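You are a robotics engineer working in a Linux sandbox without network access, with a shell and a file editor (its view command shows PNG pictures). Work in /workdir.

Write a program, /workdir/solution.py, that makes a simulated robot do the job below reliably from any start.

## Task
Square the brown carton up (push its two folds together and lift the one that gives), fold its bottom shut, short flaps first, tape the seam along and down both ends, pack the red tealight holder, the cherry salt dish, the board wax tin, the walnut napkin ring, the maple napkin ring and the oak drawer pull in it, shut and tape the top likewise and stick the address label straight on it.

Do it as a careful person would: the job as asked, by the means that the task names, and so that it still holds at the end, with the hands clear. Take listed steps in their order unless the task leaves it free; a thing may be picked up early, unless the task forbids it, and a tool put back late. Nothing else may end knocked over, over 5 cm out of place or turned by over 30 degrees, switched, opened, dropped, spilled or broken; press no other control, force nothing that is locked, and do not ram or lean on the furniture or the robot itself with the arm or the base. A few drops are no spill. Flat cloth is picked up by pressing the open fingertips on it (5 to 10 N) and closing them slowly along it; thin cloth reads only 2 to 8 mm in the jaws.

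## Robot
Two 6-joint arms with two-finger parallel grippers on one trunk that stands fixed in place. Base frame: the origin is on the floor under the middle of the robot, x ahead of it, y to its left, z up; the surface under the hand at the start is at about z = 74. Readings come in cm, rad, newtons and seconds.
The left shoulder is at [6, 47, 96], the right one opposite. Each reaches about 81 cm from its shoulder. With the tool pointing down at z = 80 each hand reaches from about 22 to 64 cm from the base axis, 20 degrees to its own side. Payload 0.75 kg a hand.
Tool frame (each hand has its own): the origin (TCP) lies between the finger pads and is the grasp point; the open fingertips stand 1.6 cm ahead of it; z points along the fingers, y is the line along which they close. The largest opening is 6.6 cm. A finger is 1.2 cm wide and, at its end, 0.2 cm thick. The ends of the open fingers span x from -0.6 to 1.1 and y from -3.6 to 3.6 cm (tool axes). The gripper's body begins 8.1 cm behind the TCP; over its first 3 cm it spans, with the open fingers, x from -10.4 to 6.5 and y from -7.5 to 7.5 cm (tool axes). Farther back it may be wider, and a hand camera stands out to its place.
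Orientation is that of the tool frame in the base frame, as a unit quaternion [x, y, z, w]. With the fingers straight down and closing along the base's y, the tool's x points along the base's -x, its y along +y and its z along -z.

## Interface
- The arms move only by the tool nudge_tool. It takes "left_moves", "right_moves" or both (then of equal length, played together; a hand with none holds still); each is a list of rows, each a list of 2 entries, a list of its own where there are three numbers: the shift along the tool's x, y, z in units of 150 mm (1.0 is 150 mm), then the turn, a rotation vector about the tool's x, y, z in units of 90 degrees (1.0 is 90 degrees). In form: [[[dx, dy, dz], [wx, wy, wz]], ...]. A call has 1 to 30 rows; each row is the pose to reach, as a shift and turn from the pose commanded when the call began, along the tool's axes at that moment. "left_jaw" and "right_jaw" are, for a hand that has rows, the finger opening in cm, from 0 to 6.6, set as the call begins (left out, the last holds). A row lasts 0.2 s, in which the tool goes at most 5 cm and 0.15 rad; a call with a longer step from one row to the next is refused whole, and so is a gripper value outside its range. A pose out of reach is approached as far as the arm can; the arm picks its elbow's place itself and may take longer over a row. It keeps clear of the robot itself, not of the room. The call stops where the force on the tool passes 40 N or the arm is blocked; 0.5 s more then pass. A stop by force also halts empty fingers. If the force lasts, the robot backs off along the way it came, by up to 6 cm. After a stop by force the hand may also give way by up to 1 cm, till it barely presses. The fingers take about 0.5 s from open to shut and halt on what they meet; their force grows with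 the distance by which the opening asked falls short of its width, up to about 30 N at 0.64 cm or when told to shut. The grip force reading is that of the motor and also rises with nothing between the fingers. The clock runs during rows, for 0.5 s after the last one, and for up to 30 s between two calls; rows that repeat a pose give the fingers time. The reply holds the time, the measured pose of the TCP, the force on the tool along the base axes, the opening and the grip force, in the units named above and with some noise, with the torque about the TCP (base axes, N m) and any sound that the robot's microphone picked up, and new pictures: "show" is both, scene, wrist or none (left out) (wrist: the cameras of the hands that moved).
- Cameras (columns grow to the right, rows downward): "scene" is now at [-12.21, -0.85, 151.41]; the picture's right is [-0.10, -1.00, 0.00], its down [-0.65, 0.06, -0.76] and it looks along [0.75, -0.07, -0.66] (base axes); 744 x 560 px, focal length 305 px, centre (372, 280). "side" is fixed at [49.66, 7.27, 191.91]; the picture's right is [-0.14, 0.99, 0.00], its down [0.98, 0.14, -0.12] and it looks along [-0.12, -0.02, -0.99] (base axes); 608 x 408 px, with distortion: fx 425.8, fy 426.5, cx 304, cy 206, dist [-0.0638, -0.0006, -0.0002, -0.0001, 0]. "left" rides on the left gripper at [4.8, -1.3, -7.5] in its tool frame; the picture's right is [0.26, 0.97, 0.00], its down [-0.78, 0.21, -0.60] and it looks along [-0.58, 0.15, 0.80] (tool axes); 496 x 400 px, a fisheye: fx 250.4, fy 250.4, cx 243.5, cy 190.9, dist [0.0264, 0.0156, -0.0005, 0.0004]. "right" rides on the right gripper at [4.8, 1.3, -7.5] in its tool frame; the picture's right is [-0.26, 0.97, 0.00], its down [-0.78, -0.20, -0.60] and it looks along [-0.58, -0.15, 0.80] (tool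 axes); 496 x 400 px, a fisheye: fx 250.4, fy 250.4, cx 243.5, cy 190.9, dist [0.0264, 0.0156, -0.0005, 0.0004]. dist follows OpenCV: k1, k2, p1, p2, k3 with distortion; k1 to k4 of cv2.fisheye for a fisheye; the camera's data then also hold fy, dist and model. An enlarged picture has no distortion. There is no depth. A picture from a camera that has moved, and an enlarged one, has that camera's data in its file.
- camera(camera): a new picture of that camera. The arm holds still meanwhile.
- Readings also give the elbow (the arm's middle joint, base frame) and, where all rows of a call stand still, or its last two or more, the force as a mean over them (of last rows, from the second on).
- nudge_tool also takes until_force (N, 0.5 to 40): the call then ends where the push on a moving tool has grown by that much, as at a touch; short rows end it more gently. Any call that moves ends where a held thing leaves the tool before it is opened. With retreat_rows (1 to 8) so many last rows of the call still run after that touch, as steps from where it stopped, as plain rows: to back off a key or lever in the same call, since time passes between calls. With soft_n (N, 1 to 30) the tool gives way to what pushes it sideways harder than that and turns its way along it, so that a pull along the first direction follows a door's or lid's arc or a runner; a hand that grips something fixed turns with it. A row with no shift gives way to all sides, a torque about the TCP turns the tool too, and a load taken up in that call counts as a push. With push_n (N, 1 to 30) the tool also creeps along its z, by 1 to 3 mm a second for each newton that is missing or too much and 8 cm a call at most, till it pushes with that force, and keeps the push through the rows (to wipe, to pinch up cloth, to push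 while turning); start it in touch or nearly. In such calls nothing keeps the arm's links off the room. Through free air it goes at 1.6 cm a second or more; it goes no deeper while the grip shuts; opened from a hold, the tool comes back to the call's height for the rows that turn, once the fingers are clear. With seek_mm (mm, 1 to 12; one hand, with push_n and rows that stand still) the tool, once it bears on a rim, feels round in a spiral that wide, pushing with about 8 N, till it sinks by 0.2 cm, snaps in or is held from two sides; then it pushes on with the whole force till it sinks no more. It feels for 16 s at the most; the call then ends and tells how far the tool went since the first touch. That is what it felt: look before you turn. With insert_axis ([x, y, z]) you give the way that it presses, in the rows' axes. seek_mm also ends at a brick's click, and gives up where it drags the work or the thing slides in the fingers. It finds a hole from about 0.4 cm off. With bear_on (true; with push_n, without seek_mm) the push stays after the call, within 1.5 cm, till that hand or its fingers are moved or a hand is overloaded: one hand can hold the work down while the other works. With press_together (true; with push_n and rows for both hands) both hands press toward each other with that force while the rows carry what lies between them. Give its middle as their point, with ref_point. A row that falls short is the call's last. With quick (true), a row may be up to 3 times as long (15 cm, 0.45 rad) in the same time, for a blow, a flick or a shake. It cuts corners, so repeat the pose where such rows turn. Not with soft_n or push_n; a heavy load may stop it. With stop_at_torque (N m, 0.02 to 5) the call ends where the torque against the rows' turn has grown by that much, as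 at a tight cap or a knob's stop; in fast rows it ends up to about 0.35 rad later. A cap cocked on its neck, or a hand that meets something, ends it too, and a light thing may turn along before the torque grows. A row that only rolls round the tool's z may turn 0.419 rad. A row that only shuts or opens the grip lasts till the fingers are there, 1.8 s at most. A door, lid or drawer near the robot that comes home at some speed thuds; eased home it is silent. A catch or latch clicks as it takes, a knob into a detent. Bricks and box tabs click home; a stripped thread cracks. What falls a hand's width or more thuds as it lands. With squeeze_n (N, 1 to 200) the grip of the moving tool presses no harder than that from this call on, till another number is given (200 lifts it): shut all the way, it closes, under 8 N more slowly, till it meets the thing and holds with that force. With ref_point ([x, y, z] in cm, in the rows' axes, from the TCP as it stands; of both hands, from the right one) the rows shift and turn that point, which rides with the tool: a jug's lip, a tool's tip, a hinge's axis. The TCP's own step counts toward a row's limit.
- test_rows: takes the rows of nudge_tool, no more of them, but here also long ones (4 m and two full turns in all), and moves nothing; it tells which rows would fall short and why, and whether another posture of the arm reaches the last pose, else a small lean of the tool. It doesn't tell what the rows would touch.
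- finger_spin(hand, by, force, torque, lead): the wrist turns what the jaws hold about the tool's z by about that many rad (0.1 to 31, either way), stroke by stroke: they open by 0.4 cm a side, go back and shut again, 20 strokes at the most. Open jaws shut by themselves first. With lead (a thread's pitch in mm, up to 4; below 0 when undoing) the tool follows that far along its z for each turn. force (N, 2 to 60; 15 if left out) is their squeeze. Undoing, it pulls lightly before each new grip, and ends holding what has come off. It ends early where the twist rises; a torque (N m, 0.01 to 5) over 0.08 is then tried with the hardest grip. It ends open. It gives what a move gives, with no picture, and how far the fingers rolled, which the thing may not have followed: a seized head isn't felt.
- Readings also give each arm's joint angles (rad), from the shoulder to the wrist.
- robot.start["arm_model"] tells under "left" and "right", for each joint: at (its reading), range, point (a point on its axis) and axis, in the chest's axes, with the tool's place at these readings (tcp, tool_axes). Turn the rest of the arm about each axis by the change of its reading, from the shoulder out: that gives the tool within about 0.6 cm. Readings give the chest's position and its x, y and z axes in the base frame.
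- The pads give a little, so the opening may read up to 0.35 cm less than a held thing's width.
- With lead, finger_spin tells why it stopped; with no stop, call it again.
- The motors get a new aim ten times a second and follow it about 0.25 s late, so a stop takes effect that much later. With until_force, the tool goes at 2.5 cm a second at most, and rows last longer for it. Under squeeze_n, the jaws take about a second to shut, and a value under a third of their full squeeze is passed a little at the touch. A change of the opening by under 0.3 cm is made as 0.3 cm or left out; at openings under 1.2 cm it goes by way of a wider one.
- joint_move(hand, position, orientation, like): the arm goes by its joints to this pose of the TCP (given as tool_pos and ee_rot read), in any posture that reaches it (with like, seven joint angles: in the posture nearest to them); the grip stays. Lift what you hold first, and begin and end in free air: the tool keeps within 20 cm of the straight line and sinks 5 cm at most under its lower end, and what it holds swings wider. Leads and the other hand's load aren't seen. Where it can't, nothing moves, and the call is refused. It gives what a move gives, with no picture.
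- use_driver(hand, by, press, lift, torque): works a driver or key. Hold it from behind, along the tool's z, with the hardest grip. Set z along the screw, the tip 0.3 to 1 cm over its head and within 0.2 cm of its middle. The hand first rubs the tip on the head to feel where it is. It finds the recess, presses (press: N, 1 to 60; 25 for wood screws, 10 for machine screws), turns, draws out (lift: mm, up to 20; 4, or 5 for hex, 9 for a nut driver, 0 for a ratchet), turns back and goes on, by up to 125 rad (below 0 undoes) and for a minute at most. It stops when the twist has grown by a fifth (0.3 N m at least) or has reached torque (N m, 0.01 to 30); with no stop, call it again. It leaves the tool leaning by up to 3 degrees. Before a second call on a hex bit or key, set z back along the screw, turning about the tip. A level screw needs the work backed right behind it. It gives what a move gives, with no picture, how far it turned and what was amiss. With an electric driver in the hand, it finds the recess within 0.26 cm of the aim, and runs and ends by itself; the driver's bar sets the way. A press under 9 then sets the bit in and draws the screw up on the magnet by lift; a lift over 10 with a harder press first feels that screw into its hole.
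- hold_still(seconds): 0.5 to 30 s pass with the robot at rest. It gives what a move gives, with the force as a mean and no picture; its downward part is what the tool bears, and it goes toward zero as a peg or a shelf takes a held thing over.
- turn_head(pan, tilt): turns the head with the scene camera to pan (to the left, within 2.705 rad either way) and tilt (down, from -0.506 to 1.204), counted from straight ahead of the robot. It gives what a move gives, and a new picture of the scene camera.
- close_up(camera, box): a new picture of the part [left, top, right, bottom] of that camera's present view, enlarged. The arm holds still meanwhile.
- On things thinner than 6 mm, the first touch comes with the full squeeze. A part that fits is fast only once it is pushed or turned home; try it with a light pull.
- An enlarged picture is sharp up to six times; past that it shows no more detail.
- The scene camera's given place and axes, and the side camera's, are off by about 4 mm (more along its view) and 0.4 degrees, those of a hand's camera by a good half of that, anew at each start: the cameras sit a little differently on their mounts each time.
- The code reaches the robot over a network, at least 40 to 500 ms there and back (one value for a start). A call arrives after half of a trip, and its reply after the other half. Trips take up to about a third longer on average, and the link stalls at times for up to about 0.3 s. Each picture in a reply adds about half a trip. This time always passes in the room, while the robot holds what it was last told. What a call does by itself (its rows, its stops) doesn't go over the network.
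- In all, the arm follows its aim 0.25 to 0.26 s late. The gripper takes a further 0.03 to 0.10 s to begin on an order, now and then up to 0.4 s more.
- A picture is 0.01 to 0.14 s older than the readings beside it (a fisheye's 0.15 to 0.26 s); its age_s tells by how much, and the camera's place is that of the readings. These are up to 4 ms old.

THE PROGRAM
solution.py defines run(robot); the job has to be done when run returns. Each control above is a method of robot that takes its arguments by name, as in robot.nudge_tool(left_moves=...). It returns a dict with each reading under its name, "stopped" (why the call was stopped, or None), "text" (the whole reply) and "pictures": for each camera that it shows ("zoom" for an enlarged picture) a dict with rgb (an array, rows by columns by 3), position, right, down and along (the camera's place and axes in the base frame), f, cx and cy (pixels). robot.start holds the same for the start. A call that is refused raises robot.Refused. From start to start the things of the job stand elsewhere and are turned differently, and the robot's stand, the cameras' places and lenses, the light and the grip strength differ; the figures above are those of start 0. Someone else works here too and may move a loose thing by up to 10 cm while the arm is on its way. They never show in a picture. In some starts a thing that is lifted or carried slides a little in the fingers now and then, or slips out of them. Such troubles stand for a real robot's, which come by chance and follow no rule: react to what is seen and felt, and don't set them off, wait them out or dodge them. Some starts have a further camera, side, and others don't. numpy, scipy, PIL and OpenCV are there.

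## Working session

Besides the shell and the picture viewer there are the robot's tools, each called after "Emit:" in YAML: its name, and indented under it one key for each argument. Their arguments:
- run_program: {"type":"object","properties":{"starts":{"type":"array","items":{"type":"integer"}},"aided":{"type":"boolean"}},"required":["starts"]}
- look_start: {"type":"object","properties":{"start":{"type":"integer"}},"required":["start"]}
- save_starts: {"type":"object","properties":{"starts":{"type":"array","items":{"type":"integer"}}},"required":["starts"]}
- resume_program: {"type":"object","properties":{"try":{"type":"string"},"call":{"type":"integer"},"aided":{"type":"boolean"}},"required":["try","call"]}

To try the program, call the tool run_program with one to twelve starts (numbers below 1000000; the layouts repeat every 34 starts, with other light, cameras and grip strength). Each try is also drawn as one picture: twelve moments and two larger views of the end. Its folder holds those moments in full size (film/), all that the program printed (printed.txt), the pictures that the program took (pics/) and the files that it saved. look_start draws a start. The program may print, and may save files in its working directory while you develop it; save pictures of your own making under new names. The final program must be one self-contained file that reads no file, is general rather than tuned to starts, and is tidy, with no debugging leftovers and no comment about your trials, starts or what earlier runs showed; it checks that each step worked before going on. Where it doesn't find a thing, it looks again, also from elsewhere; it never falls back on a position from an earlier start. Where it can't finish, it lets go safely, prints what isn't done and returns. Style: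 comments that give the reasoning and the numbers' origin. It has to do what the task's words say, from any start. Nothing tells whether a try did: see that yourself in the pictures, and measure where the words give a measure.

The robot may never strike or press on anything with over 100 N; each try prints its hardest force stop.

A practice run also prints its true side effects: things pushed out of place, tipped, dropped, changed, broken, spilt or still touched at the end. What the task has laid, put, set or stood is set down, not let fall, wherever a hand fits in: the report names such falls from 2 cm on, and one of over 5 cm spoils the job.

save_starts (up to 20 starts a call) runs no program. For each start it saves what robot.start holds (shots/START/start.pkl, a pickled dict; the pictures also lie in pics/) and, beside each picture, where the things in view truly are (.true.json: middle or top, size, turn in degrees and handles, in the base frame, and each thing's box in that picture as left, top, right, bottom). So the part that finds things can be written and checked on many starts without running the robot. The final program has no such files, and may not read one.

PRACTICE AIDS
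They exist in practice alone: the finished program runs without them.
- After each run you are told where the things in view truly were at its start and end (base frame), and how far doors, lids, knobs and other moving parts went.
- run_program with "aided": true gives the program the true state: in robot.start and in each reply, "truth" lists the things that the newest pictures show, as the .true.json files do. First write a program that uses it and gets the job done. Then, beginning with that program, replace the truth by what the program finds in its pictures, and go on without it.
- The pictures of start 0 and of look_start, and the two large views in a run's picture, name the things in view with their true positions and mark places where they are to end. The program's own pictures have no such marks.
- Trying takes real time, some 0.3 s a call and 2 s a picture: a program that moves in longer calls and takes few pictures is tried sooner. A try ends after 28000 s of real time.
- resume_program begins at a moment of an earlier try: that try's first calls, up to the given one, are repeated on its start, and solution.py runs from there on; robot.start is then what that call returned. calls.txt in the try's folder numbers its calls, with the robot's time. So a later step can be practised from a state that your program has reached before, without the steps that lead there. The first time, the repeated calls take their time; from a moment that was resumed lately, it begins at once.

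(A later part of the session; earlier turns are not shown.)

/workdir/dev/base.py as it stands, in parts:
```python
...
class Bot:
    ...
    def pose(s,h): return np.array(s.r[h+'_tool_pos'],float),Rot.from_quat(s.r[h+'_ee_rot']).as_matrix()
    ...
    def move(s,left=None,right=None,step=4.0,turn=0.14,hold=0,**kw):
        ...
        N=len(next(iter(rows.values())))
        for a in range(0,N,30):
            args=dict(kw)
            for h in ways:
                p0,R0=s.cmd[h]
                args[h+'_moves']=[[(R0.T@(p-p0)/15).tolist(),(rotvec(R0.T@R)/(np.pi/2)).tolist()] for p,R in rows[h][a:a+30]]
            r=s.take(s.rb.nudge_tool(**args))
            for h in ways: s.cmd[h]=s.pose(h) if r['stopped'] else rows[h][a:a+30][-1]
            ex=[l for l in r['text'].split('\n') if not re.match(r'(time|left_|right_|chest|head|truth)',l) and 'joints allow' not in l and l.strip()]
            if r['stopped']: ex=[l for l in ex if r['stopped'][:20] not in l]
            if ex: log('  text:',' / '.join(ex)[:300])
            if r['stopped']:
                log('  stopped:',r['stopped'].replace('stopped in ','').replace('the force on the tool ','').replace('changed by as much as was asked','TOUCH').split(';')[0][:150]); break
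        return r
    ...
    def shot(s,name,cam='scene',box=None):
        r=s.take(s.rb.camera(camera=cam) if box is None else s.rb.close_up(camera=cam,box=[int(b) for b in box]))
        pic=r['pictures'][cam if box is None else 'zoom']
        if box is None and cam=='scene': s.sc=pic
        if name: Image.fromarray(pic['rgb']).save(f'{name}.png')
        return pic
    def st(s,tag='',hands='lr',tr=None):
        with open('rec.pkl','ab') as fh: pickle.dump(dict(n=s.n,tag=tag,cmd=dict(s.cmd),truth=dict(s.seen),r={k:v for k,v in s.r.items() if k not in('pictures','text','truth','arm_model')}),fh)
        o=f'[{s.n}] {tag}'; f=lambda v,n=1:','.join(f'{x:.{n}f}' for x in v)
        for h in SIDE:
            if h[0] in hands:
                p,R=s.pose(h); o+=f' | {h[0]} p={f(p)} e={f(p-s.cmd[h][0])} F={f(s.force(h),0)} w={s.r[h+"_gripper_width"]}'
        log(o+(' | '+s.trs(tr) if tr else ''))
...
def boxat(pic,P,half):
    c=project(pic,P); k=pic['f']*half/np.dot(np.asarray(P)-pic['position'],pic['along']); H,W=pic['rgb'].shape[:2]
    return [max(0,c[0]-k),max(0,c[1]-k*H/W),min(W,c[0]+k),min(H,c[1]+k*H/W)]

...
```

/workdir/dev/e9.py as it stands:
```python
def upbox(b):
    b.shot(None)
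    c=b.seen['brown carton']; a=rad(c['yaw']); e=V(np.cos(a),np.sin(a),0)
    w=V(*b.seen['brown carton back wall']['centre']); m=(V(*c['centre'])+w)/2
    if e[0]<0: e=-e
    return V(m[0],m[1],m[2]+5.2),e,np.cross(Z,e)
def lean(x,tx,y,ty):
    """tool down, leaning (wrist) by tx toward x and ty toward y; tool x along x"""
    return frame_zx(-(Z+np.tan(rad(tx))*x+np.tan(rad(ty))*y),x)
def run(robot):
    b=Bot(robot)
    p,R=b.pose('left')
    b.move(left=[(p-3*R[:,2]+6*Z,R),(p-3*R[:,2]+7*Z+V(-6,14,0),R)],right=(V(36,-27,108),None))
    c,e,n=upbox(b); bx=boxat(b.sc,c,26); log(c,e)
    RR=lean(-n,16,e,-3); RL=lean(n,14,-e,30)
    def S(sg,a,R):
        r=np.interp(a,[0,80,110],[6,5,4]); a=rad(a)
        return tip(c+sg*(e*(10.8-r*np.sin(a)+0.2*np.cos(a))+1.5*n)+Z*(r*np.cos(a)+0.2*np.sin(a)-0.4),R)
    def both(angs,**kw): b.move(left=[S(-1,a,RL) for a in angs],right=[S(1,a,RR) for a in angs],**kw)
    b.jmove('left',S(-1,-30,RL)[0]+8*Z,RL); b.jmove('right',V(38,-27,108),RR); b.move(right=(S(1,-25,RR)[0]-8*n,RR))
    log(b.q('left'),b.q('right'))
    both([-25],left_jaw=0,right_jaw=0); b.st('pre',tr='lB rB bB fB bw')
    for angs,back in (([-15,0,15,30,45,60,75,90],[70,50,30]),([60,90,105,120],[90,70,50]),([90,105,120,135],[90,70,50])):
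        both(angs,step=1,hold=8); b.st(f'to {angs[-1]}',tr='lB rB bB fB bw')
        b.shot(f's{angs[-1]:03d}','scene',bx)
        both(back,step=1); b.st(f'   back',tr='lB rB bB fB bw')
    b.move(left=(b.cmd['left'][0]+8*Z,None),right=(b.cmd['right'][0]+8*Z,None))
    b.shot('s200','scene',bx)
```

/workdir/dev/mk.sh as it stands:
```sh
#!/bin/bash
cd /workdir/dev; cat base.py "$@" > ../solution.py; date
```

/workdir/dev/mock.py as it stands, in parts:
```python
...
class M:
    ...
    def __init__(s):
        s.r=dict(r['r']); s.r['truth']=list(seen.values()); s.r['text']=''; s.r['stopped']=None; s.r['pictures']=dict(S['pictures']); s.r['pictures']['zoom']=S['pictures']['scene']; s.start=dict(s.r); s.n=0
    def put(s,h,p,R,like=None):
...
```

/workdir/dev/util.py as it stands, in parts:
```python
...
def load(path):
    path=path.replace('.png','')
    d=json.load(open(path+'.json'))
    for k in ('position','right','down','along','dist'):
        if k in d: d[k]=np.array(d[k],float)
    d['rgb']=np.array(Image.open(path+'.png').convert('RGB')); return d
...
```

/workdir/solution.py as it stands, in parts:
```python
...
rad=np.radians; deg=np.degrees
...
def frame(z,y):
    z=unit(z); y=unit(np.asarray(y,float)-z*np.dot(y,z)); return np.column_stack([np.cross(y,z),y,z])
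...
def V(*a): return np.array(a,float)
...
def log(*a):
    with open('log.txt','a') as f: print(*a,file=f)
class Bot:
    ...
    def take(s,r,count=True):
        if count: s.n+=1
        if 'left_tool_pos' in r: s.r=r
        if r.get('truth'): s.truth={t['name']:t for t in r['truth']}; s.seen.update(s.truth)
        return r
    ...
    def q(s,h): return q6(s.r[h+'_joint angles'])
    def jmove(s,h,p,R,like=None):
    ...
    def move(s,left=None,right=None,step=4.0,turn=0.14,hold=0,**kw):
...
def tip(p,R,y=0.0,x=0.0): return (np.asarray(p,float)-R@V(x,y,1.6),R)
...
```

View /tmp/m.png

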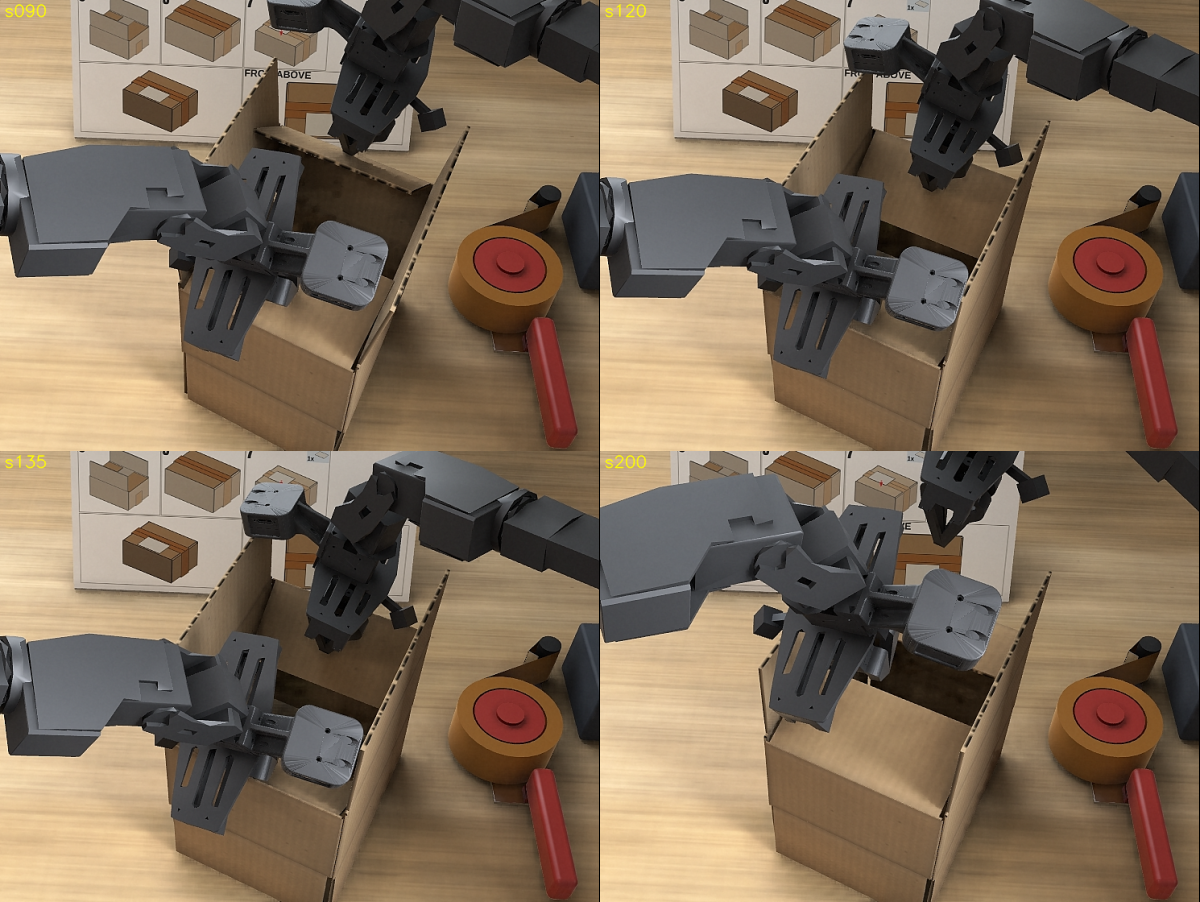

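```bash
cd /workdir/dev; python3 - <<'E'
import pickle
print(pickle.load(open('/workdir/shots/27/start.pkl','rb'))['pictures'].keys())
s=open('e9.py').read()
s=s[:s.index("    for angs,back in")]+'''
    for a in (0,15,30,45,60,75,90):
        both([a],step=1); b.st(f'to {a}',tr='lB rB bB fB bw')
        if a in (30,60,90): b.shot(f's{a:03d}','scene',boxat(b.sc,c+3*Z,17)); b.shot(f's{a:03d}r','right')
'''
open('e10.py','w').write(s)
E
./mk.sh e10.py; python3 mock.py 33 16
```

```text
dict_keys(['scene', 'right', 'left', 'side'])
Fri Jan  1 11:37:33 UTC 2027
mock ok
```

Emit:
resume_program:
  try: "033_start27"
  call: 46
  aided: true

```text
start 27: the program ran to its end; ended at 144 s after 19 calls; force stops 0; side effects: carton left bottom is still touched; carton right bottom is still touched; picture: runs/036_start27/film.png
truly, at the start (base frame, cm): brown carton middle [37.0, 18.4, 74.2], turned -89.0 degrees; red tealight holder middle [51.9, 47.2, 76.9], turned -100.0 degrees; brown carton inside top [32.6, 18.3, 82.3], turned -89.0 degrees; cherry salt dish middle [33.2, 41.6, 76.7], turned -100.0 degrees; board wax tin middle [50.4, 38.6, 76.3], turned -100.0 degrees; walnut napkin ring middle [34.8, 50.3, 76.7], turned -100.0 degrees; maple napkin ring middle [41.8, 40.1, 76.7], turned -100.0 degrees; oak drawer pull middle [43.4, 48.7, 76.9], turned -100.0 degrees; address label middle [49.7, -41.0, 81.5], turned -90.0 degrees; brown carton back bottom flap middle [28.3, 2.2, 75.1], turned to 0.0 degrees (shut 90.0, open 0.0); brown carton back wall middle [37.4, 2.4, 75.1], turned to 178.0 degrees (shut 90.0, open 0.0); brown carton back top flap middle [46.5, 2.6, 75.1], turned to 0.0 degrees (shut 90.0, open 0.0); brown carton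 front bottom flap middle [27.9, 18.2, 74.2], turned to 0.0 degrees (shut 90.0, open 0.0); brown carton left bottom flap middle [28.2, 21.2, 74.8], turned to 0.0 degrees (shut 90.0, open 0.0); brown carton left wall middle [37.0, 21.4, 74.8], turned to 2.0 degrees (shut 90.0, open 0.0); brown carton front top flap middle [46.2, 18.6, 74.2], turned to 0.0 degrees (shut 90.0, open 0.0)
truly, at the end (base frame, cm): brown carton middle [34.8, -11.7, 87.1], turned -21.0 degrees; red tealight holder middle [51.9, 47.2, 76.9], turned -100.0 degrees; brown carton inside top [37.7, -4.1, 91.6], turned -21.0 degrees; cherry salt dish middle [33.2, 41.6, 76.7], turned -100.0 degrees; board wax tin middle [50.4, 38.6, 76.3], turned -100.0 degrees; walnut napkin ring middle [34.8, 50.3, 76.7], turned -100.0 degrees; maple napkin ring middle [41.8, 40.1, 76.7], turned -100.0 degrees; oak drawer pull middle [43.4, 48.7, 76.9], turned -100.0 degrees; address label middle [49.7, -41.0, 81.5], turned -90.0 degrees; brown carton right bottom flap middle [46.0, -7.0, 94.2], turned to 54.1 degrees (shut 90.0, open 0.0); brown carton left bottom flap middle [31.5, -2.1, 93.3], turned to 68.3 degrees (shut 90.0, open 0.0); brown carton right wall middle [49.0, -8.4, 87.1], turned to 83.9 degrees (shut 90.0, open 0.0); brown carton left wall middle [28.1, -0.4, 87.1], turned to 83.9 degrees (shut 90.0, open 0.0); brown carton front bottom flap middle [34.6, -12.4, 96.2], turned to -10.6 degrees (shut 90.0, open 0.0); brown carton back bottom flap middle [42.3, 3.2, 96.3], turned to -4.9 degrees (shut 90.0, open 0.0); brown carton back wall middle [42.2, 2.9, 87.1], turned to 96.1 degrees (shut 90.0, open 0.0)
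truly, parts that move: brown carton back bottom flap turns from 90 (shut) to 0 (open) degrees: 0 at the start, -4.9 to 0 on the way, -4.9 at the end; brown carton back wall turns from 90 (shut) to 0 (open) degrees: 178 at the start, 94.8 to 178 on the way, 96.1 at the end; brown carton back top flap turns from 90 (shut) to 0 (open) degrees: 0 at the start, 0 to 0 on the way, 0 at the end; brown carton front bottom flap turns from 90 (shut) to 0 (open) degrees: 0 at the start, -10.6 to 0.1 on the way, -10.6 at the end; brown carton left bottom flap turns from 90 (shut) to 0 (open) degrees: 0 at the start, 0 to 68.3 on the way, 68.3 at the end; brown carton left wall turns from 90 (shut) to 0 (open) degrees: 2 at the start, 2 to 85.2 on the way, 83.9 at the end; brown carton front top flap turns from 90 (shut) to 0 (open) degrees: 0 at the start, 0 to 0 on the way, 0 at the end; brown carton right bottom flap turns from 90 (shut) to 0 (open) degrees: -0 at the start, -0 to 54.1 on the way, 54.1 at the end
```

```bash
cd /workdir; dev/L 230; python3 dev/util.py 3 520 's0?0.png' 's0?0r.png'
```

```text
runs/036_start27
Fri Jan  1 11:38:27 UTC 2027
[38.45 -3.25 92.3 ] [ 0.93 -0.37  0.  ]
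[ 1.29  0.14  1.51 -0.3   1.03 -0.62] [ 0.61  0.45  1.24  0.12  1.22 -0.61]
[6] pre | l p=24.6,1.1,98.4 e=-0.2,0.1,-0.2 F=0,-0,1 w=0.0 | r p=50.9,-7.4,97.4 e=-0.4,-0.1,-1.4 F=-6,-5,-2 w=0.0 | C [34.8, -10.6, 87.1] yaw -22 tilt 90 bB=-1 bw=95 fB=0 lB=0 rB=-0
[7] to 0 | l p=26.4,0.3,98.2 e=-0.7,0.2,-1.0 F=-4,5,-1 w=0.0 | r p=49.5,-6.8,97.1 e=0.5,-0.4,-2.3 F=9,7,2 w=0.0 | C [34.3, -10.5, 87.1] yaw -21 tilt 90 bB=-1 bw=95 fB=0 lB=3 rB=5
[8] to 15 | l p=27.3,-0.5,98.2 e=-1.2,-0.0,-0.8 F=-5,6,2 w=0.0 | r p=48.6,-6.8,97.1 e=1.1,-1.0,-2.0 F=10,6,2 w=0.0 | C [34.4, -11.0, 87.1] yaw -21 tilt 90 bB=-1 bw=96 fB=0 lB=11 rB=13
[9] to 30 | l p=28.0,-1.1,97.5 e=-1.7,-0.1,-0.7 F=-7,7,3 w=0.0 | r p=47.9,-6.7,96.7 e=1.6,-1.4,-1.7 F=10,5,3 w=0.0 | C [34.7, -11.4, 87.1] yaw -21 tilt 90 bB=-1 bw=96 fB=0 lB=17 rB=22
[12] to 45 | l p=28.8,-1.8,96.9 e=-1.9,-0.4,-0.4 F=-7,5,6 w=0.0 | r p=47.7,-6.8,96.7 e=2.4,-2.0,-0.8 F=12,4,8 w=0.0 | C [34.7, -11.6, 87.1] yaw -21 tilt 90 bB=-1 bw=96 fB=-2 lB=34 rB=24
[13] to 60 | l p=29.6,-2.2,96.1 e=-1.8,-0.5,0.0 F=-6,5,8 w=0.0 | r p=47.4,-6.8,96.3 e=2.7,-2.2,0.1 F=11,2,11 w=0.0 | C [34.7, -11.6, 87.1] yaw -21 tilt 90 bB=-1 bw=96 fB=-5 lB=51 rB=32
[16] to 75 | l p=30.0,-2.5,95.4 e=-1.8,-0.7,0.7 F=-9,6,13 w=0.0 | r p=47.1,-6.7,95.8 e=2.8,-2.2,0.8 F=8,-2,14 w=0.0 | C [34.7, -11.7, 87.1] yaw -21 tilt 90 bB=-3 bw=96 fB=-8 lB=62 rB=45
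[17] to 90 | l p=30.2,-2.7,95.0 e=-1.4,-0.9,1.6 F=-8,8,19 w=0.0 | r p=47.0,-6.5,95.4 e=2.6,-2.0,1.7 F=3,-5,19 w=0.0 | C [34.8, -11.7, 87.1] yaw -21 tilt 90 bB=-5 bw=96 fB=-10 lB=68 rB=54
6
```

View /tmp/m.png

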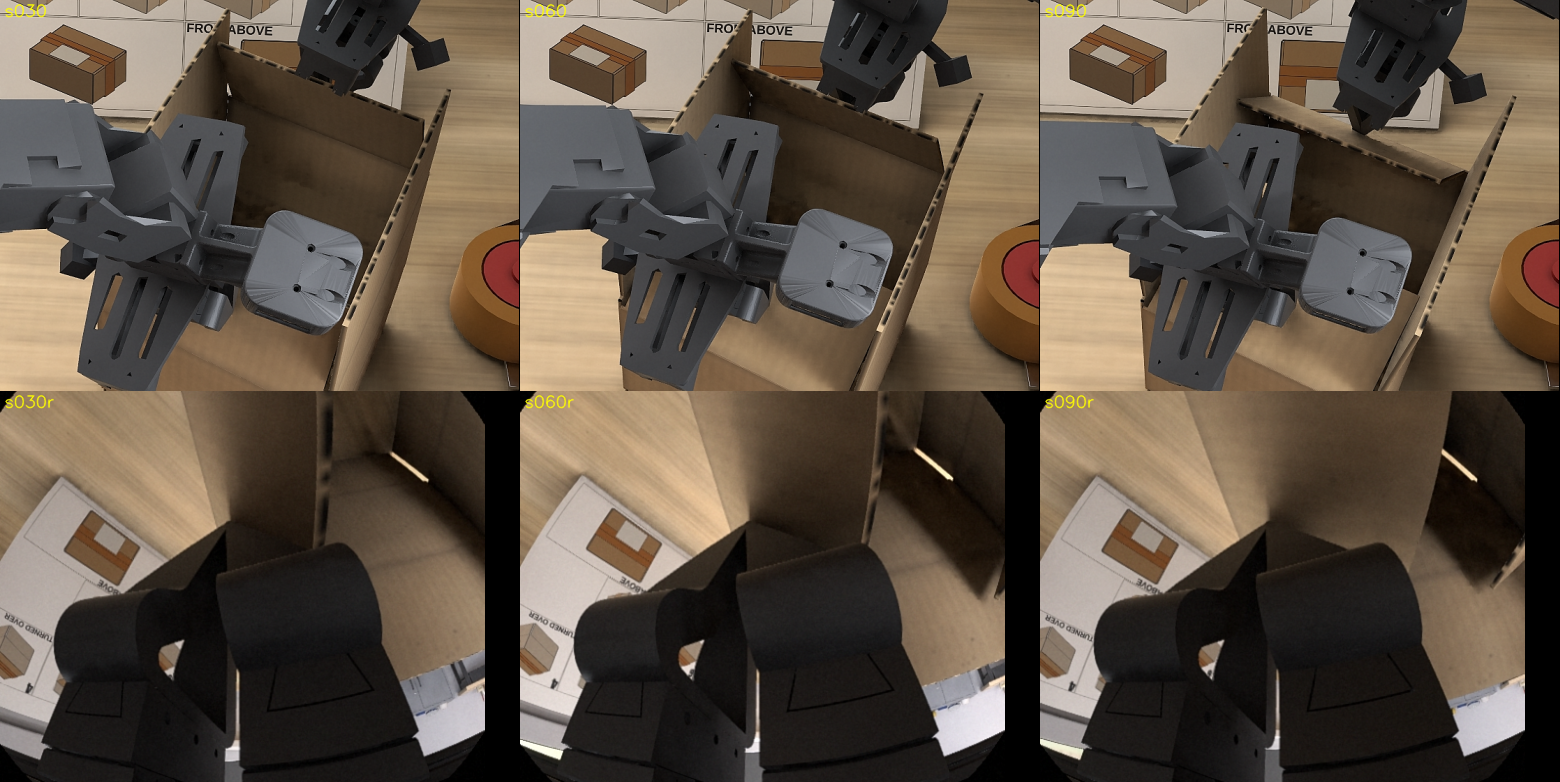

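```bash
cd /workdir/dev
python3 - <<'E'
s=open('e9.py').read()
open('lib2.py','w').write(s[:s.index('def run(')])
open('e11.py','w').write('''
def run(robot):
    b=Bot(robot)
    b.move(left=(V(26,22,110),None),right=(V(36,-27,108),None))
    c,e,n=upbox(b); bx=boxat(b.sc,c,20); log(c,e)
    RR=lean(n,-30,e,0); RL=lean(-n,-30,e,-10)
    def S(sg,a,R):
        r=np.interp(a,[0,90],[6.8,5.8]); a=rad(a)
        return tip(c+sg*(n*(8.1-r*np.sin(a)+0.3*np.cos(a)))+Z*(r*np.cos(a)+0.2*np.sin(a)),R)
    def both(angs,**kw): b.move(left=[S(1,a,RL) for a in angs],right=[S(-1,a,RR) for a in angs],**kw)
    b.jmove('left',V(34,22,106),RL); b.jmove('right',V(34,-22,108),RR)
    log(b.q('left'),b.q('right'))
    T='lB rB bB fB bw'
    both([-25],left_jaw=0,right_jaw=0); b.st('pre',tr=T)
    for a in (0,20,40,60,80,92):
        both([a],step=1); b.st(f'to {a}',tr=T)
        if a in (40,92): b.shot(f's{a:03d}','scene',bx)
    b.take(b.rb.hold_still(seconds=5))
    both([70,50,30,10],step=1); b.st('back',tr=T)
    b.move(left=(b.cmd['left'][0]+6*Z,None),right=(V(34,-22,108),None)); b.st('free',tr=T)
    b.shot('s100','scene',bx)
    RH=frame(-Z+0.35*e-0.0*n,n)
    b.jmove('left',tip(c-7*e+12*Z,RH)[0],RH)
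    b.move(left=tip(c-7*e+6*Z,RH),left_jaw=6.6); b.st('above','l',tr=T)
    b.move(left=tip(c-7*e+0.0*Z,RH),step=1); b.st('hold','l',tr=T)
    b.shot('s200','scene',bx)
''')
E
./mk.sh lib2.py e11.py; python3 mock.py 35 15
```

```text
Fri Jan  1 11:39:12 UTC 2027
mock ok
```

Emit:
resume_program:
  try: "035_start27"
  call: 63
  aided: true

```text
start 27: the program ran to its end; ended at 195 s after 21 calls; force stops 0; side effects: carton is still touched; carton back top is still touched; picture: runs/037_start27/film.png
truly, at the start (base frame, cm): brown carton middle [37.0, 18.4, 74.2], turned -89.0 degrees; red tealight holder middle [51.9, 47.2, 76.9], turned -100.0 degrees; brown carton inside top [32.6, 18.3, 82.3], turned -89.0 degrees; cherry salt dish middle [33.2, 41.6, 76.7], turned -100.0 degrees; board wax tin middle [50.4, 38.6, 76.3], turned -100.0 degrees; walnut napkin ring middle [34.8, 50.3, 76.7], turned -100.0 degrees; maple napkin ring middle [41.8, 40.1, 76.7], turned -100.0 degrees; oak drawer pull middle [43.4, 48.7, 76.9], turned -100.0 degrees; address label middle [49.7, -41.0, 81.5], turned -90.0 degrees; brown carton back bottom flap middle [28.3, 2.2, 75.1], turned to 0.0 degrees (shut 90.0, open 0.0); brown carton back wall middle [37.4, 2.4, 75.1], turned to 178.0 degrees (shut 90.0, open 0.0); brown carton back top flap middle [46.5, 2.6, 75.1], turned to 0.0 degrees (shut 90.0, open 0.0); brown carton front bottom flap middle [27.9, 18.2, 74.2], turned to 0.0 degrees (shut 90.0, open 0.0); brown carton left bottom flap middle [28.2, 21.2, 74.8], turned to 0.0 degrees (shut 90.0, open 0.0); brown carton left wall middle [37.0, 21.4, 74.8], turned to 2.0 degrees (shut 90.0, open 0.0); brown carton front top flap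 middle [46.2, 18.6, 74.2], turned to 0.0 degrees (shut 90.0, open 0.0)
truly, at the end (base frame, cm): brown carton middle [28.5, -18.9, 81.3], turned -30.0 degrees; red tealight holder middle [51.9, 47.2, 76.9], turned -100.0 degrees; brown carton inside top [29.0, -18.0, 90.6], turned -30.0 degrees; cherry salt dish middle [33.2, 41.6, 76.7], turned -100.0 degrees; board wax tin middle [50.4, 38.6, 76.3], turned -100.0 degrees; walnut napkin ring middle [34.8, 50.3, 76.7], turned -100.0 degrees; maple napkin ring middle [41.8, 40.1, 76.7], turned -100.0 degrees; oak drawer pull middle [43.4, 48.7, 76.9], turned -100.0 degrees; address label middle [49.7, -41.0, 81.5], turned -90.0 degrees; brown carton back top flap middle [37.4, -4.6, 89.5], turned to 1.3 degrees (shut 90.0, open 0.0); brown carton back bottom flap middle [29.8, -17.6, 99.9], turned to 1.5 degrees (shut 90.0, open 0.0); brown carton back wall middle [33.6, -11.1, 94.8], turned to 92.1 degrees (shut 90.0, open 0.0); brown carton left top flap middle [25.0, -3.2, 83.1], turned to -0.0 degrees (shut 90.0, open 0.0); brown carton left wall middle [21.4, -9.4, 88.1], turned to 87.9 degrees (shut 90.0, open 0.0); brown carton right bottom flap middle [35.0, -22.5, 91.3], turned to 77.7 degrees (shut 90.0, open 0.0); brown carton left bottom flap middle [22.2, -15.6, 91.3], turned to 71.5 degrees (shut 90.0, open 0.0)
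truly, parts that move: brown carton back bottom flap turns from 90 (shut) to 0 (open) degrees: 0 at the start, -4.7 to 10.2 on the way, 1.5 at the end; brown carton back wall turns from 90 (shut) to 0 (open) degrees: 178 at the start, 90.3 to 178 on the way, 92.1 at the end; brown carton back top flap turns from 90 (shut) to 0 (open) degrees: 0 at the start, 0 to 1.3 on the way, 1.3 at the end; brown carton front bottom flap turns from 90 (shut) to 0 (open) degrees: 0 at the start, -10.4 to 7.6 on the way, 1.4 at the end; brown carton left bottom flap turns from 90 (shut) to 0 (open) degrees: 0 at the start, 0 to 124.7 on the way, 71.5 at the end; brown carton left wall turns from 90 (shut) to 0 (open) degrees: 2 at the start, 2 to 89.7 on the way, 87.9 at the end; brown carton front top flap turns from 90 (shut) to 0 (open) degrees: 0 at the start, -1.9 to 0 on the way, -0.7 at the end; brown carton right bottom flap turns from 90 (shut) to 0 (open) degrees: -0 at the start, -0 to 135.4 on the way, 77.7 at the end
```

```bash
cd /workdir; dev/L 230; python3 dev/util.py 2 560 's[012]*.png'
```

```text
runs/037_start27
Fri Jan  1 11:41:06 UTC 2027
[38.45 -3.75 92.3 ] [ 0.92 -0.39  0.  ]
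[ 0.47 -0.1   1.8   0.52  1.29  1.48] [ 0.58 -0.21  1.84  0.31  1.11  2.46]
[5] pre | l p=42.7,7.8,98.8 e=-0.2,0.3,-0.9 F=-5,2,-2 w=0.0 | r p=33.7,-15.1,99.5 e=-0.1,-0.2,-0.2 F=2,0,2 w=0.0 | C [35.0, -11.2, 87.1] yaw -23 tilt 90 bB=-2 bw=92 fB=-2 lB=72 rB=78
[6] to 0 | l p=41.9,5.2,99.5 e=0.1,0.4,-0.9 F=-4,4,-1 w=0.0 | r p=34.6,-12.6,99.6 e=-0.2,-0.4,-0.9 F=-3,-3,-1 w=0.0 | C [34.9, -11.3, 87.1] yaw -23 tilt 89 bB=0 bw=92 fB=-1 lB=72 rB=78
[7] to 20 | l p=42.5,4.7,98.9 e=1.6,2.0,-1.0 F=-2,10,-0 w=0.0 | r p=36.0,-11.2,98.9 e=0.2,-1.1,-1.1 F=-6,-10,-1 w=0.0 | C [35.8, -10.8, 87.1] yaw -22 tilt 90 bB=9 bw=90 fB=8 lB=72 rB=78
[8] to 40 | l p=44.6,5.2,97.7 e=4.4,4.3,-0.9 F=2,17,2 w=0.0 | r p=37.0,-10.5,97.1 e=0.5,-2.1,-1.6 F=-10,-19,2 w=0.0 | C [35.7, -9.4, 87.1] yaw -24 tilt 90 bB=10 bw=91 fB=7 lB=72 rB=78
  text: stops so far: 1
  stopped: row 3 (left hand): the arm was blocked (hand on something outside)
[10] to 60 | l p=46.7,6.1,96.5 e=0.0,0.0,0.0 F=2,0,0 w=0.0 | r p=37.7,-10.1,95.1 e=0.0,0.0,0.0 F=1,1,-0 w=0.0 | C [36.0, -8.1, 87.1] yaw -27 tilt 90 bB=4 bw=91 fB=3 lB=72 rB=78
  text: stops so far: 2
  stopped: row 11 (left hand): the arm was blocked (hand on something outside)
[11] to 80 | l p=47.5,6.6,96.0 e=0.0,0.0,0.0 F=-1,2,-0 w=0.0 | r p=38.2,-9.6,94.7 e=0.0,0.0,0.0 F=-1,-0,1 w=0.0 | C [36.3, -7.3, 87.1] yaw -29 tilt 90 bB=4 bw=91 fB=2 lB=72 rB=78
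  text: stops so far: 3
  stopped: row 11 (left hand): the arm was blocked (hand on something outside)
[12] to 92 | l p=47.9,6.7,95.4 e=0.0,0.0,0.0 F=1,2,-1 w=0.0 | r p=38.2,-9.2,93.7 e=0.0,0.0,0.0 F=0,-1,1 w=0.0 | C [36.4, -6.9, 87.1] yaw -30 tilt 90 bB=3 bw=91 fB=2 lB=72 rB=78
  text: stops so far: 4
  stopped: row 12 (left hand): the arm was blocked (hand on something outside)
[15] back | l p=47.6,6.6,95.9 e=0.0,0.0,0.0 F=2,-0,1 w=0.0 | r p=37.2,-8.8,93.6 e=0.0,0.0,0.0 F=-0,0,2 w=0.0 | C [35.6, -6.3, 87.1] yaw -35 tilt 89 bB=3 bw=91 fB=2 lB=72 rB=78
  text: stops so far: 4
[16] free | l p=47.4,6.5,100.2 e=-0.2,-0.1,-1.6 F=0,-1,-2 w=0.0 | r p=34.1,-22.1,107.3 e=0.1,-0.1,-0.7 F=0,0,-3 w=0.0 | C [35.3, -6.5, 87.1] yaw -36 tilt 90 bB=1 bw=91 fB=1 lB=72 rB=78
  text: stops so far: 4
[19] above | l p=31.5,-0.8,98.1 e=-0.0,0.1,-1.7 F=3,-7,0 w=6.59 | C [27.6, -17.1, 84.5] yaw -25 tilt 54 bB=2 bw=91 fB=1 lB=72 rB=78
  text: stops so far: 4
[20] hold | l p=31.5,-0.7,93.6 e=-0.0,0.1,-0.2 F=0,-1,3 w=6.59 | C [28.5, -18.9, 81.3] yaw -30 tilt 35 bB=2 bw=92 lB=72 rB=78
4
```

View /tmp/m.png

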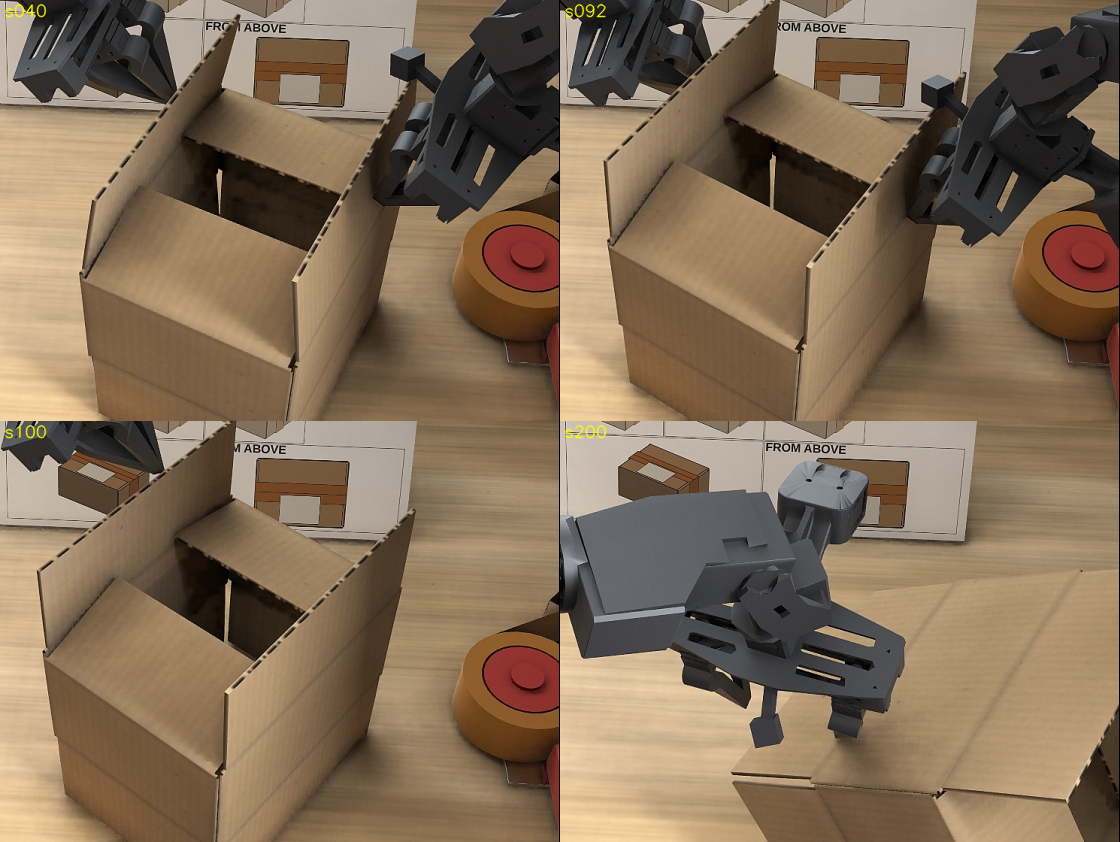

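```bash
cd /workdir/dev
sed -i "s/and 'joints allow' not in l/and 'joints allow' not in l and 'stops so far' not in l/" base.py
cat > e12.py <<'E'
def run(robot):
    b=Bot(robot)
    b.jmove('left',*b.pose('left')) if 0 else None
    c,e,n=upbox(b); bx=boxat(b.sc,c,20); log(c,e)
    T='lB rB bB fB bw'
    b.st('start',tr=T)
    pl,pr=b.pose('left')[0],b.pose('right')[0]
    def go(dz,de): b.move(left=(pl+dz*Z-de*e,None),right=(pr+dz*Z+de*e,None),step=0.7)
    go(-0.7,0.5); b.st('deeper',tr=T)
    for t in (5,25):
        b.take(b.rb.hold_still(seconds=t)); b.st('held',tr=T)
        go(5,0); b.st(f'  free after {t}',tr=T)
        go(-0.7,0.5); b.st('deeper',tr=T)
    b.shot('s1','scene',bx)
    go(-1.5,1.5); b.st('deeper2',tr=T)
    b.take(b.rb.hold_still(seconds=30)); b.st('held',tr=T)
    go(5,0); b.st(f'  free',tr=T)
    b.take(b.rb.hold_still(seconds=30)); b.st('later',tr=T)
E
./mk.sh lib2.py e12.py; python3 mock.py 35 13
```

```text
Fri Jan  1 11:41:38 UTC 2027
mock ok
```

Emit:
resume_program:
  try: "035_start27"
  call: 59
  aided: true

```text
start 27: the program ran to its end; ended at 261 s after 13 calls; force stops 0; side effects: carton left bottom is still touched; picture: runs/038_start27/film.png
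truly, at the start (base frame, cm): brown carton middle [37.0, 18.4, 74.2], turned -89.0 degrees; red tealight holder middle [51.9, 47.2, 76.9], turned -100.0 degrees; brown carton inside top [32.6, 18.3, 82.3], turned -89.0 degrees; cherry salt dish middle [33.2, 41.6, 76.7], turned -100.0 degrees; board wax tin middle [50.4, 38.6, 76.3], turned -100.0 degrees; walnut napkin ring middle [34.8, 50.3, 76.7], turned -100.0 degrees; maple napkin ring middle [41.8, 40.1, 76.7], turned -100.0 degrees; oak drawer pull middle [43.4, 48.7, 76.9], turned -100.0 degrees; address label middle [49.7, -41.0, 81.5], turned -90.0 degrees; brown carton back bottom flap middle [28.3, 2.2, 75.1], turned to 0.0 degrees (shut 90.0, open 0.0); brown carton back wall middle [37.4, 2.4, 75.1], turned to 178.0 degrees (shut 90.0, open 0.0); brown carton back top flap middle [46.5, 2.6, 75.1], turned to 0.0 degrees (shut 90.0, open 0.0); brown carton front bottom flap middle [27.9, 18.2, 74.2], turned to 0.0 degrees (shut 90.0, open 0.0); brown carton left bottom flap middle [28.2, 21.2, 74.8], turned to 0.0 degrees (shut 90.0, open 0.0); brown carton left wall middle [37.0, 21.4, 74.8], turned to 2.0 degrees (shut 90.0, open 0.0); brown carton front top flap middle [46.2, 18.6, 74.2], turned to 0.0 degrees (shut 90.0, open 0.0)
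truly, at the end (base frame, cm): brown carton middle [33.9, -10.9, 87.1], turned -26.0 degrees; red tealight holder middle [51.9, 47.2, 76.9], turned -100.0 degrees; brown carton inside top [37.4, -3.6, 91.6], turned -26.0 degrees; cherry salt dish middle [33.2, 41.6, 76.7], turned -100.0 degrees; board wax tin middle [50.4, 38.6, 76.3], turned -100.0 degrees; walnut napkin ring middle [34.8, 50.3, 76.7], turned -100.0 degrees; maple napkin ring middle [41.8, 40.1, 76.7], turned -100.0 degrees; oak drawer pull middle [43.4, 48.7, 76.9], turned -100.0 degrees; address label middle [49.7, -41.0, 81.5], turned -90.0 degrees; brown carton left bottom flap middle [31.2, -0.7, 92.4], turned to 82.4 degrees (shut 90.0, open 0.0); brown carton right bottom flap middle [44.2, -6.7, 91.5], turned to 94.3 degrees (shut 90.0, open 0.0); brown carton right wall middle [47.8, -8.6, 87.1], turned to 87.6 degrees (shut 90.0, open 0.0); brown carton left wall middle [27.7, 1.2, 87.1], turned to 87.6 degrees (shut 90.0, open 0.0); brown carton back bottom flap middle [41.6, 3.6, 96.3], turned to -1.4 degrees (shut 90.0, open 0.0); brown carton front bottom flap middle [33.8, -11.0, 96.3], turned to -1.4 degrees (shut 90.0, open 0.0); brown carton back wall middle [41.6, 3.5, 87.1], turned to 92.4 degrees (shut 90.0, open 0.0)
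truly, parts that move: brown carton back bottom flap turns from 90 (shut) to 0 (open) degrees: 0 at the start, -4.7 to 0 on the way, -1.4 at the end; brown carton back wall turns from 90 (shut) to 0 (open) degrees: 178 at the start, 90.6 to 178 on the way, 92.4 at the end; brown carton back top flap turns from 90 (shut) to 0 (open) degrees: 0 at the start, 0 to 0 on the way, 0 at the end; brown carton front bottom flap turns from 90 (shut) to 0 (open) degrees: 0 at the start, -10.4 to 0.1 on the way, -1.4 at the end; brown carton left bottom flap turns from 90 (shut) to 0 (open) degrees: 0 at the start, 0 to 124.7 on the way, 82.4 at the end; brown carton left wall turns from 90 (shut) to 0 (open) degrees: 2 at the start, 2 to 89.4 on the way, 87.6 at the end; brown carton front top flap turns from 90 (shut) to 0 (open) degrees: 0 at the start, 0 to 0 on the way, 0 at the end; brown carton right bottom flap turns from 90 (shut) to 0 (open) degrees: -0 at the start, -0 to 153.2 on the way, 94.3 at the end
```

```bash
cd /workdir; dev/L 230
```

```text
runs/038_start27
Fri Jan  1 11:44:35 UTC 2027
[38.6  -3.65 92.3 ] [ 0.93 -0.37  0.  ]
[1] start | l p=30.6,-1.3,91.1 e=0.0,0.0,0.0 F=3,-3,11 w=0.0 | r p=45.5,-4.9,90.5 e=0.0,0.0,0.0 F=0,0,5 w=0.0 | C [35.2, -11.1, 87.1] yaw -22 tilt 90 bB=-2 bw=92 fB=-2 lB=125 rB=135
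[2] deeper | l p=30.6,-1.3,91.1 e=0.5,-0.2,0.8 F=4,-5,16 w=0.0 | r p=45.6,-4.8,89.7 e=-0.4,0.3,-0.1 F=-3,-1,4 w=0.0 | C [35.1, -11.1, 87.1] yaw -22 tilt 90 bw=92 fB=-2 lB=124 rB=141
[3] held | l p=30.6,-1.3,91.1 e=0.5,-0.2,0.8 F=5,-5,15 w=0.0 | r p=45.7,-4.9,89.6 e=-0.3,0.2,-0.2 F=-1,0,3 w=0.0 | C [35.1, -11.1, 87.2] yaw -22 tilt 90 bw=92 fB=-2 lB=124 rB=143
[4]   free after 5 | l p=30.1,-0.7,93.5 e=-0.4,0.6,-2.6 F=1,-0,-1 w=0.0 | r p=45.2,-5.0,93.1 e=-0.3,-0.1,-2.4 F=-2,-0,-2 w=0.0 | C [34.5, -10.9, 87.1] yaw -24 tilt 90 bB=-2 bw=91 fB=-2 lB=92 rB=105
[5] deeper | l p=30.1,-1.3,91.1 e=-0.0,-0.2,0.7 F=2,-0,14 w=0.0 | r p=45.9,-4.9,90.0 e=-0.1,0.2,0.2 F=-1,2,4 w=0.0 | C [34.6, -11.1, 87.1] yaw -23 tilt 90 bw=92 fB=-2 lB=124 rB=146
[6] held | l p=30.1,-1.3,91.1 e=-0.0,-0.2,0.7 F=2,-1,15 w=0.0 | r p=45.8,-4.9,89.5 e=-0.2,0.1,-0.3 F=-2,0,2 w=0.0 | C [34.6, -11.1, 87.1] yaw -23 tilt 90 bw=92 fB=-1 lB=124 rB=148
[7]   free after 25 | l p=30.1,-0.7,93.5 e=-0.5,0.6,-2.6 F=1,-0,-1 w=0.0 | r p=45.2,-5.0,93.1 e=-0.3,-0.1,-2.3 F=-1,0,-2 w=0.0 | C [34.3, -11.0, 87.1] yaw -25 tilt 90 bB=-1 bw=91 fB=-1 lB=93 rB=105
[8] deeper | l p=30.1,-1.2,91.1 e=-0.0,-0.1,0.7 F=1,-2,14 w=0.0 | r p=46.0,-4.9,90.0 e=-0.0,0.2,0.2 F=-0,2,4 w=0.0 | C [34.4, -11.2, 87.1] yaw -24 tilt 90 bw=91 fB=-1 lB=124 rB=148
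[10] deeper2 | l p=30.2,-1.1,91.2 e=1.0,-0.4,1.6 F=6,-6,20 w=0.0 | r p=46.0,-4.9,89.0 e=-1.0,0.6,0.0 F=-9,-4,6 w=0.0 | C [34.5, -11.0, 87.1] yaw -24 tilt 90 bw=91 fB=-1 lB=122 rB=153
[11] held | l p=30.3,-0.9,91.2 e=1.1,-0.2,1.6 F=7,-4,20 w=0.0 | r p=46.0,-4.7,89.0 e=-0.9,0.8,0.0 F=-6,-0,6 w=0.0 | C [34.6, -10.8, 87.1] yaw -24 tilt 90 bw=91 fB=-1 lB=122 rB=153
[12]   free | l p=30.0,-0.7,93.4 e=-0.6,0.6,-2.7 F=0,-1,-2 w=0.0 | r p=45.4,-5.1,93.1 e=-0.1,-0.2,-2.4 F=0,-0,-2 w=0.0 | C [33.9, -10.9, 87.1] yaw -26 tilt 90 bB=-2 bw=92 fB=-1 lB=94 rB=106
[13] later | l p=30.0,-0.9,94.1 e=-0.6,0.4,-2.0 F=0,-1,-1 w=0.0 | r p=45.7,-5.3,94.0 e=0.2,-0.4,-1.4 F=1,1,-0 w=0.0 | C [33.9, -10.9, 87.1] yaw -26 tilt 90 bB=-1 bw=92 fB=-1 lB=82 rB=94
```

```bash
cd /workdir
cat > dev/layouts.py <<'E'
import json,glob,numpy as np
def things(n):
    T={}
    for f in sorted(glob.glob(f'/workdir/shots/{n}/pics/*.true.json')):
        for t in json.load(open(f))['things']: T.setdefault(t['name'],t)
    return T
GOODS=['red tealight holder','cherry salt dish','board wax tin','walnut napkin ring','maple napkin ring','oak drawer pull']
if __name__=='__main__':
  for n in range(34):
    T=things(n); f=lambda k:(f"{T[k]['centre'][0]:.0f},{T[k]['centre'][1]:.0f}@{T[k]['yaw']:.0f}" if k in T else '-')
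    g=np.array([T[k]['centre'] for k in GOODS if k in T])
    print(n,'C',f('brown carton'),'gun',f('red tape gun'),'lab',f('address label'),'board',f('order board'),'goods x %.0f-%.0f y %.0f-%.0f'%(g[:,0].min(),g[:,0].max(),g[:,1].min(),g[:,1].max()) if len(g) else '',len(g))
E
python3 dev/layouts.py; python3 -c "
import sys; sys.path.insert(0,'dev'); from layouts import *
for k in ('order board','label feeder','red tape gun'):
  for n in range(34):
    T=things(n)
    if k in T: print(T[k]); break
"
```

```text
0 C 40,11@-98 gun - lab 55,-46@-88 board - goods x 48-67 y 31-49 6
1 C 46,8@-90 gun - lab 51,-46@-92 board 59,36@-138 goods x 50-68 y 27-46 6
2 C 48,7@-99 gun - lab 56,-48@-126 board 46,34@-88 goods x 37-55 y 29-39 6
3 C 33,5@-77 gun - lab 46,-47@-115 board 41,36@-5 goods x 36-46 y 27-45 6
4 C - gun - lab 50,-41@-90 board 42,42@107 goods x 32-52 y 36-49 6
5 C 42,10@-74 gun - lab 52,-45@-105 board 55,35@86 goods x 46-64 y 30-40 6
6 C - gun - lab 49,-48@-87 board 35,40@10 goods x 29-41 y 31-50 6
7 C - gun - lab 47,-46@-95 board 55,34@170 goods x 49-61 y 25-44 6
8 C 49,10@-88 gun 48,-24@2 lab 60,-42@-100 board - goods x 38-57 y 30-49 6
9 C 43,9@-101 gun - lab 58,-47@-80 board - goods x 49-68 y 34-46 6
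10 C - gun - lab 45,-48@-124 board - goods x 43-60 y 25-44 6
11 C 47,6@-89 gun - lab 43,-50@-58 board 54,35@123 goods x 44-64 y 27-44 6
12 C 47,-4@-90 gun - lab 55,-56@-90 board 54,30@-114 goods x 44-63 y 22-37 6
13 C 37,8@-88 gun - lab 48,-51@-61 board - goods x 35-53 y 28-46 6
14 C 42,11@-90 gun - lab 50,-41@-90 board - goods x 35-55 y 33-47 6
15 C 41,-4@-71 gun - lab 50,-61@-73 board 49,26@92 goods x 40-58 y 22-31 6
16 C 40,9@-97 gun - lab 45,-48@-125 board - goods x 52-64 y 28-47 6
17 C 43,11@-79 gun - lab 42,-42@-108 board 48,41@-37 goods x 40-57 y 31-50 6
18 C 42,1@-90 gun - lab 50,-51@-90 board 55,29@-91 goods x 47-64 y 25-34 6
19 C 47,0@-106 gun - lab 48,-56@-80 board 55,34@-178 goods x 50-60 y 25-43 6
20 C 45,-8@-101 gun - lab 51,-58@-119 board - goods x 44-63 y 21-35 6
21 C 38,-5@-64 gun - lab 43,-56@-94 board 56,23@-108 goods x 47-66 y 16-30 6
22 C 47,8@-91 gun - lab 66,-50@-79 board 56,40@-79 goods x 47-66 y 34-46 6
23 C 38,-1@-1 gun - lab 56,-54@-101 board 45,33@-120 goods x 35-54 y 25-41 6
24 C 36,13@-107 gun - lab 42,-43@-79 board - goods x 30-48 y 35-54 6
25 C - gun - lab 49,-51@-74 board 53,35@166 goods x 47-60 y 25-44 6
26 C 47,4@-84 gun - lab 56,-48@-76 board 59,33@100 goods x 50-69 y 27-39 6
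27 C 37,18@-89 gun - lab 50,-41@-90 board - goods x 33-52 y 39-50 6
28 C 49,-6@-75 gun - lab 53,-62@-58 board - goods x 51-60 y 16-34 6
29 C 42,-6@-94 gun - lab 55,-59@-98 board - goods x 46-56 y 12-30 6
30 C 48,3@-97 gun - lab 64,-50@-99 board 58,35@-152 goods x 50-66 y 25-44 6
31 C 42,7@-85 gun - lab 48,-50@-69 board 42,35@109 goods x 32-52 y 28-42 6
32 C 46,12@-99 gun - lab 48,-43@-89 board 47,38@-84 goods x 38-56 y 33-44 6
33 C 47,6@-90 gun - lab 55,-46@-90 board - goods x 50-70 y 30-45 6
{'name': 'order board', 'centre': [59.2, 36.4, 74.6], 'size': [18.0, 26.0, 1.2], 'yaw': -138.0, 'tilt': 0, 'foot_top_z': [74.0, 75.2], 'box': [146, 108, 313, 236]}
{'name': 'red tape gun', 'centre': [48.1, -23.5, 76.9], 'size': [30.7, 12.5, 5.8], 'yaw': 2.0, 'tilt': 0, 'foot_top_z': [74.0, 79.8], 'handles': [[38.8, -25.6, 76.9]], 'box': [-55, 3, 32, 144]}
```

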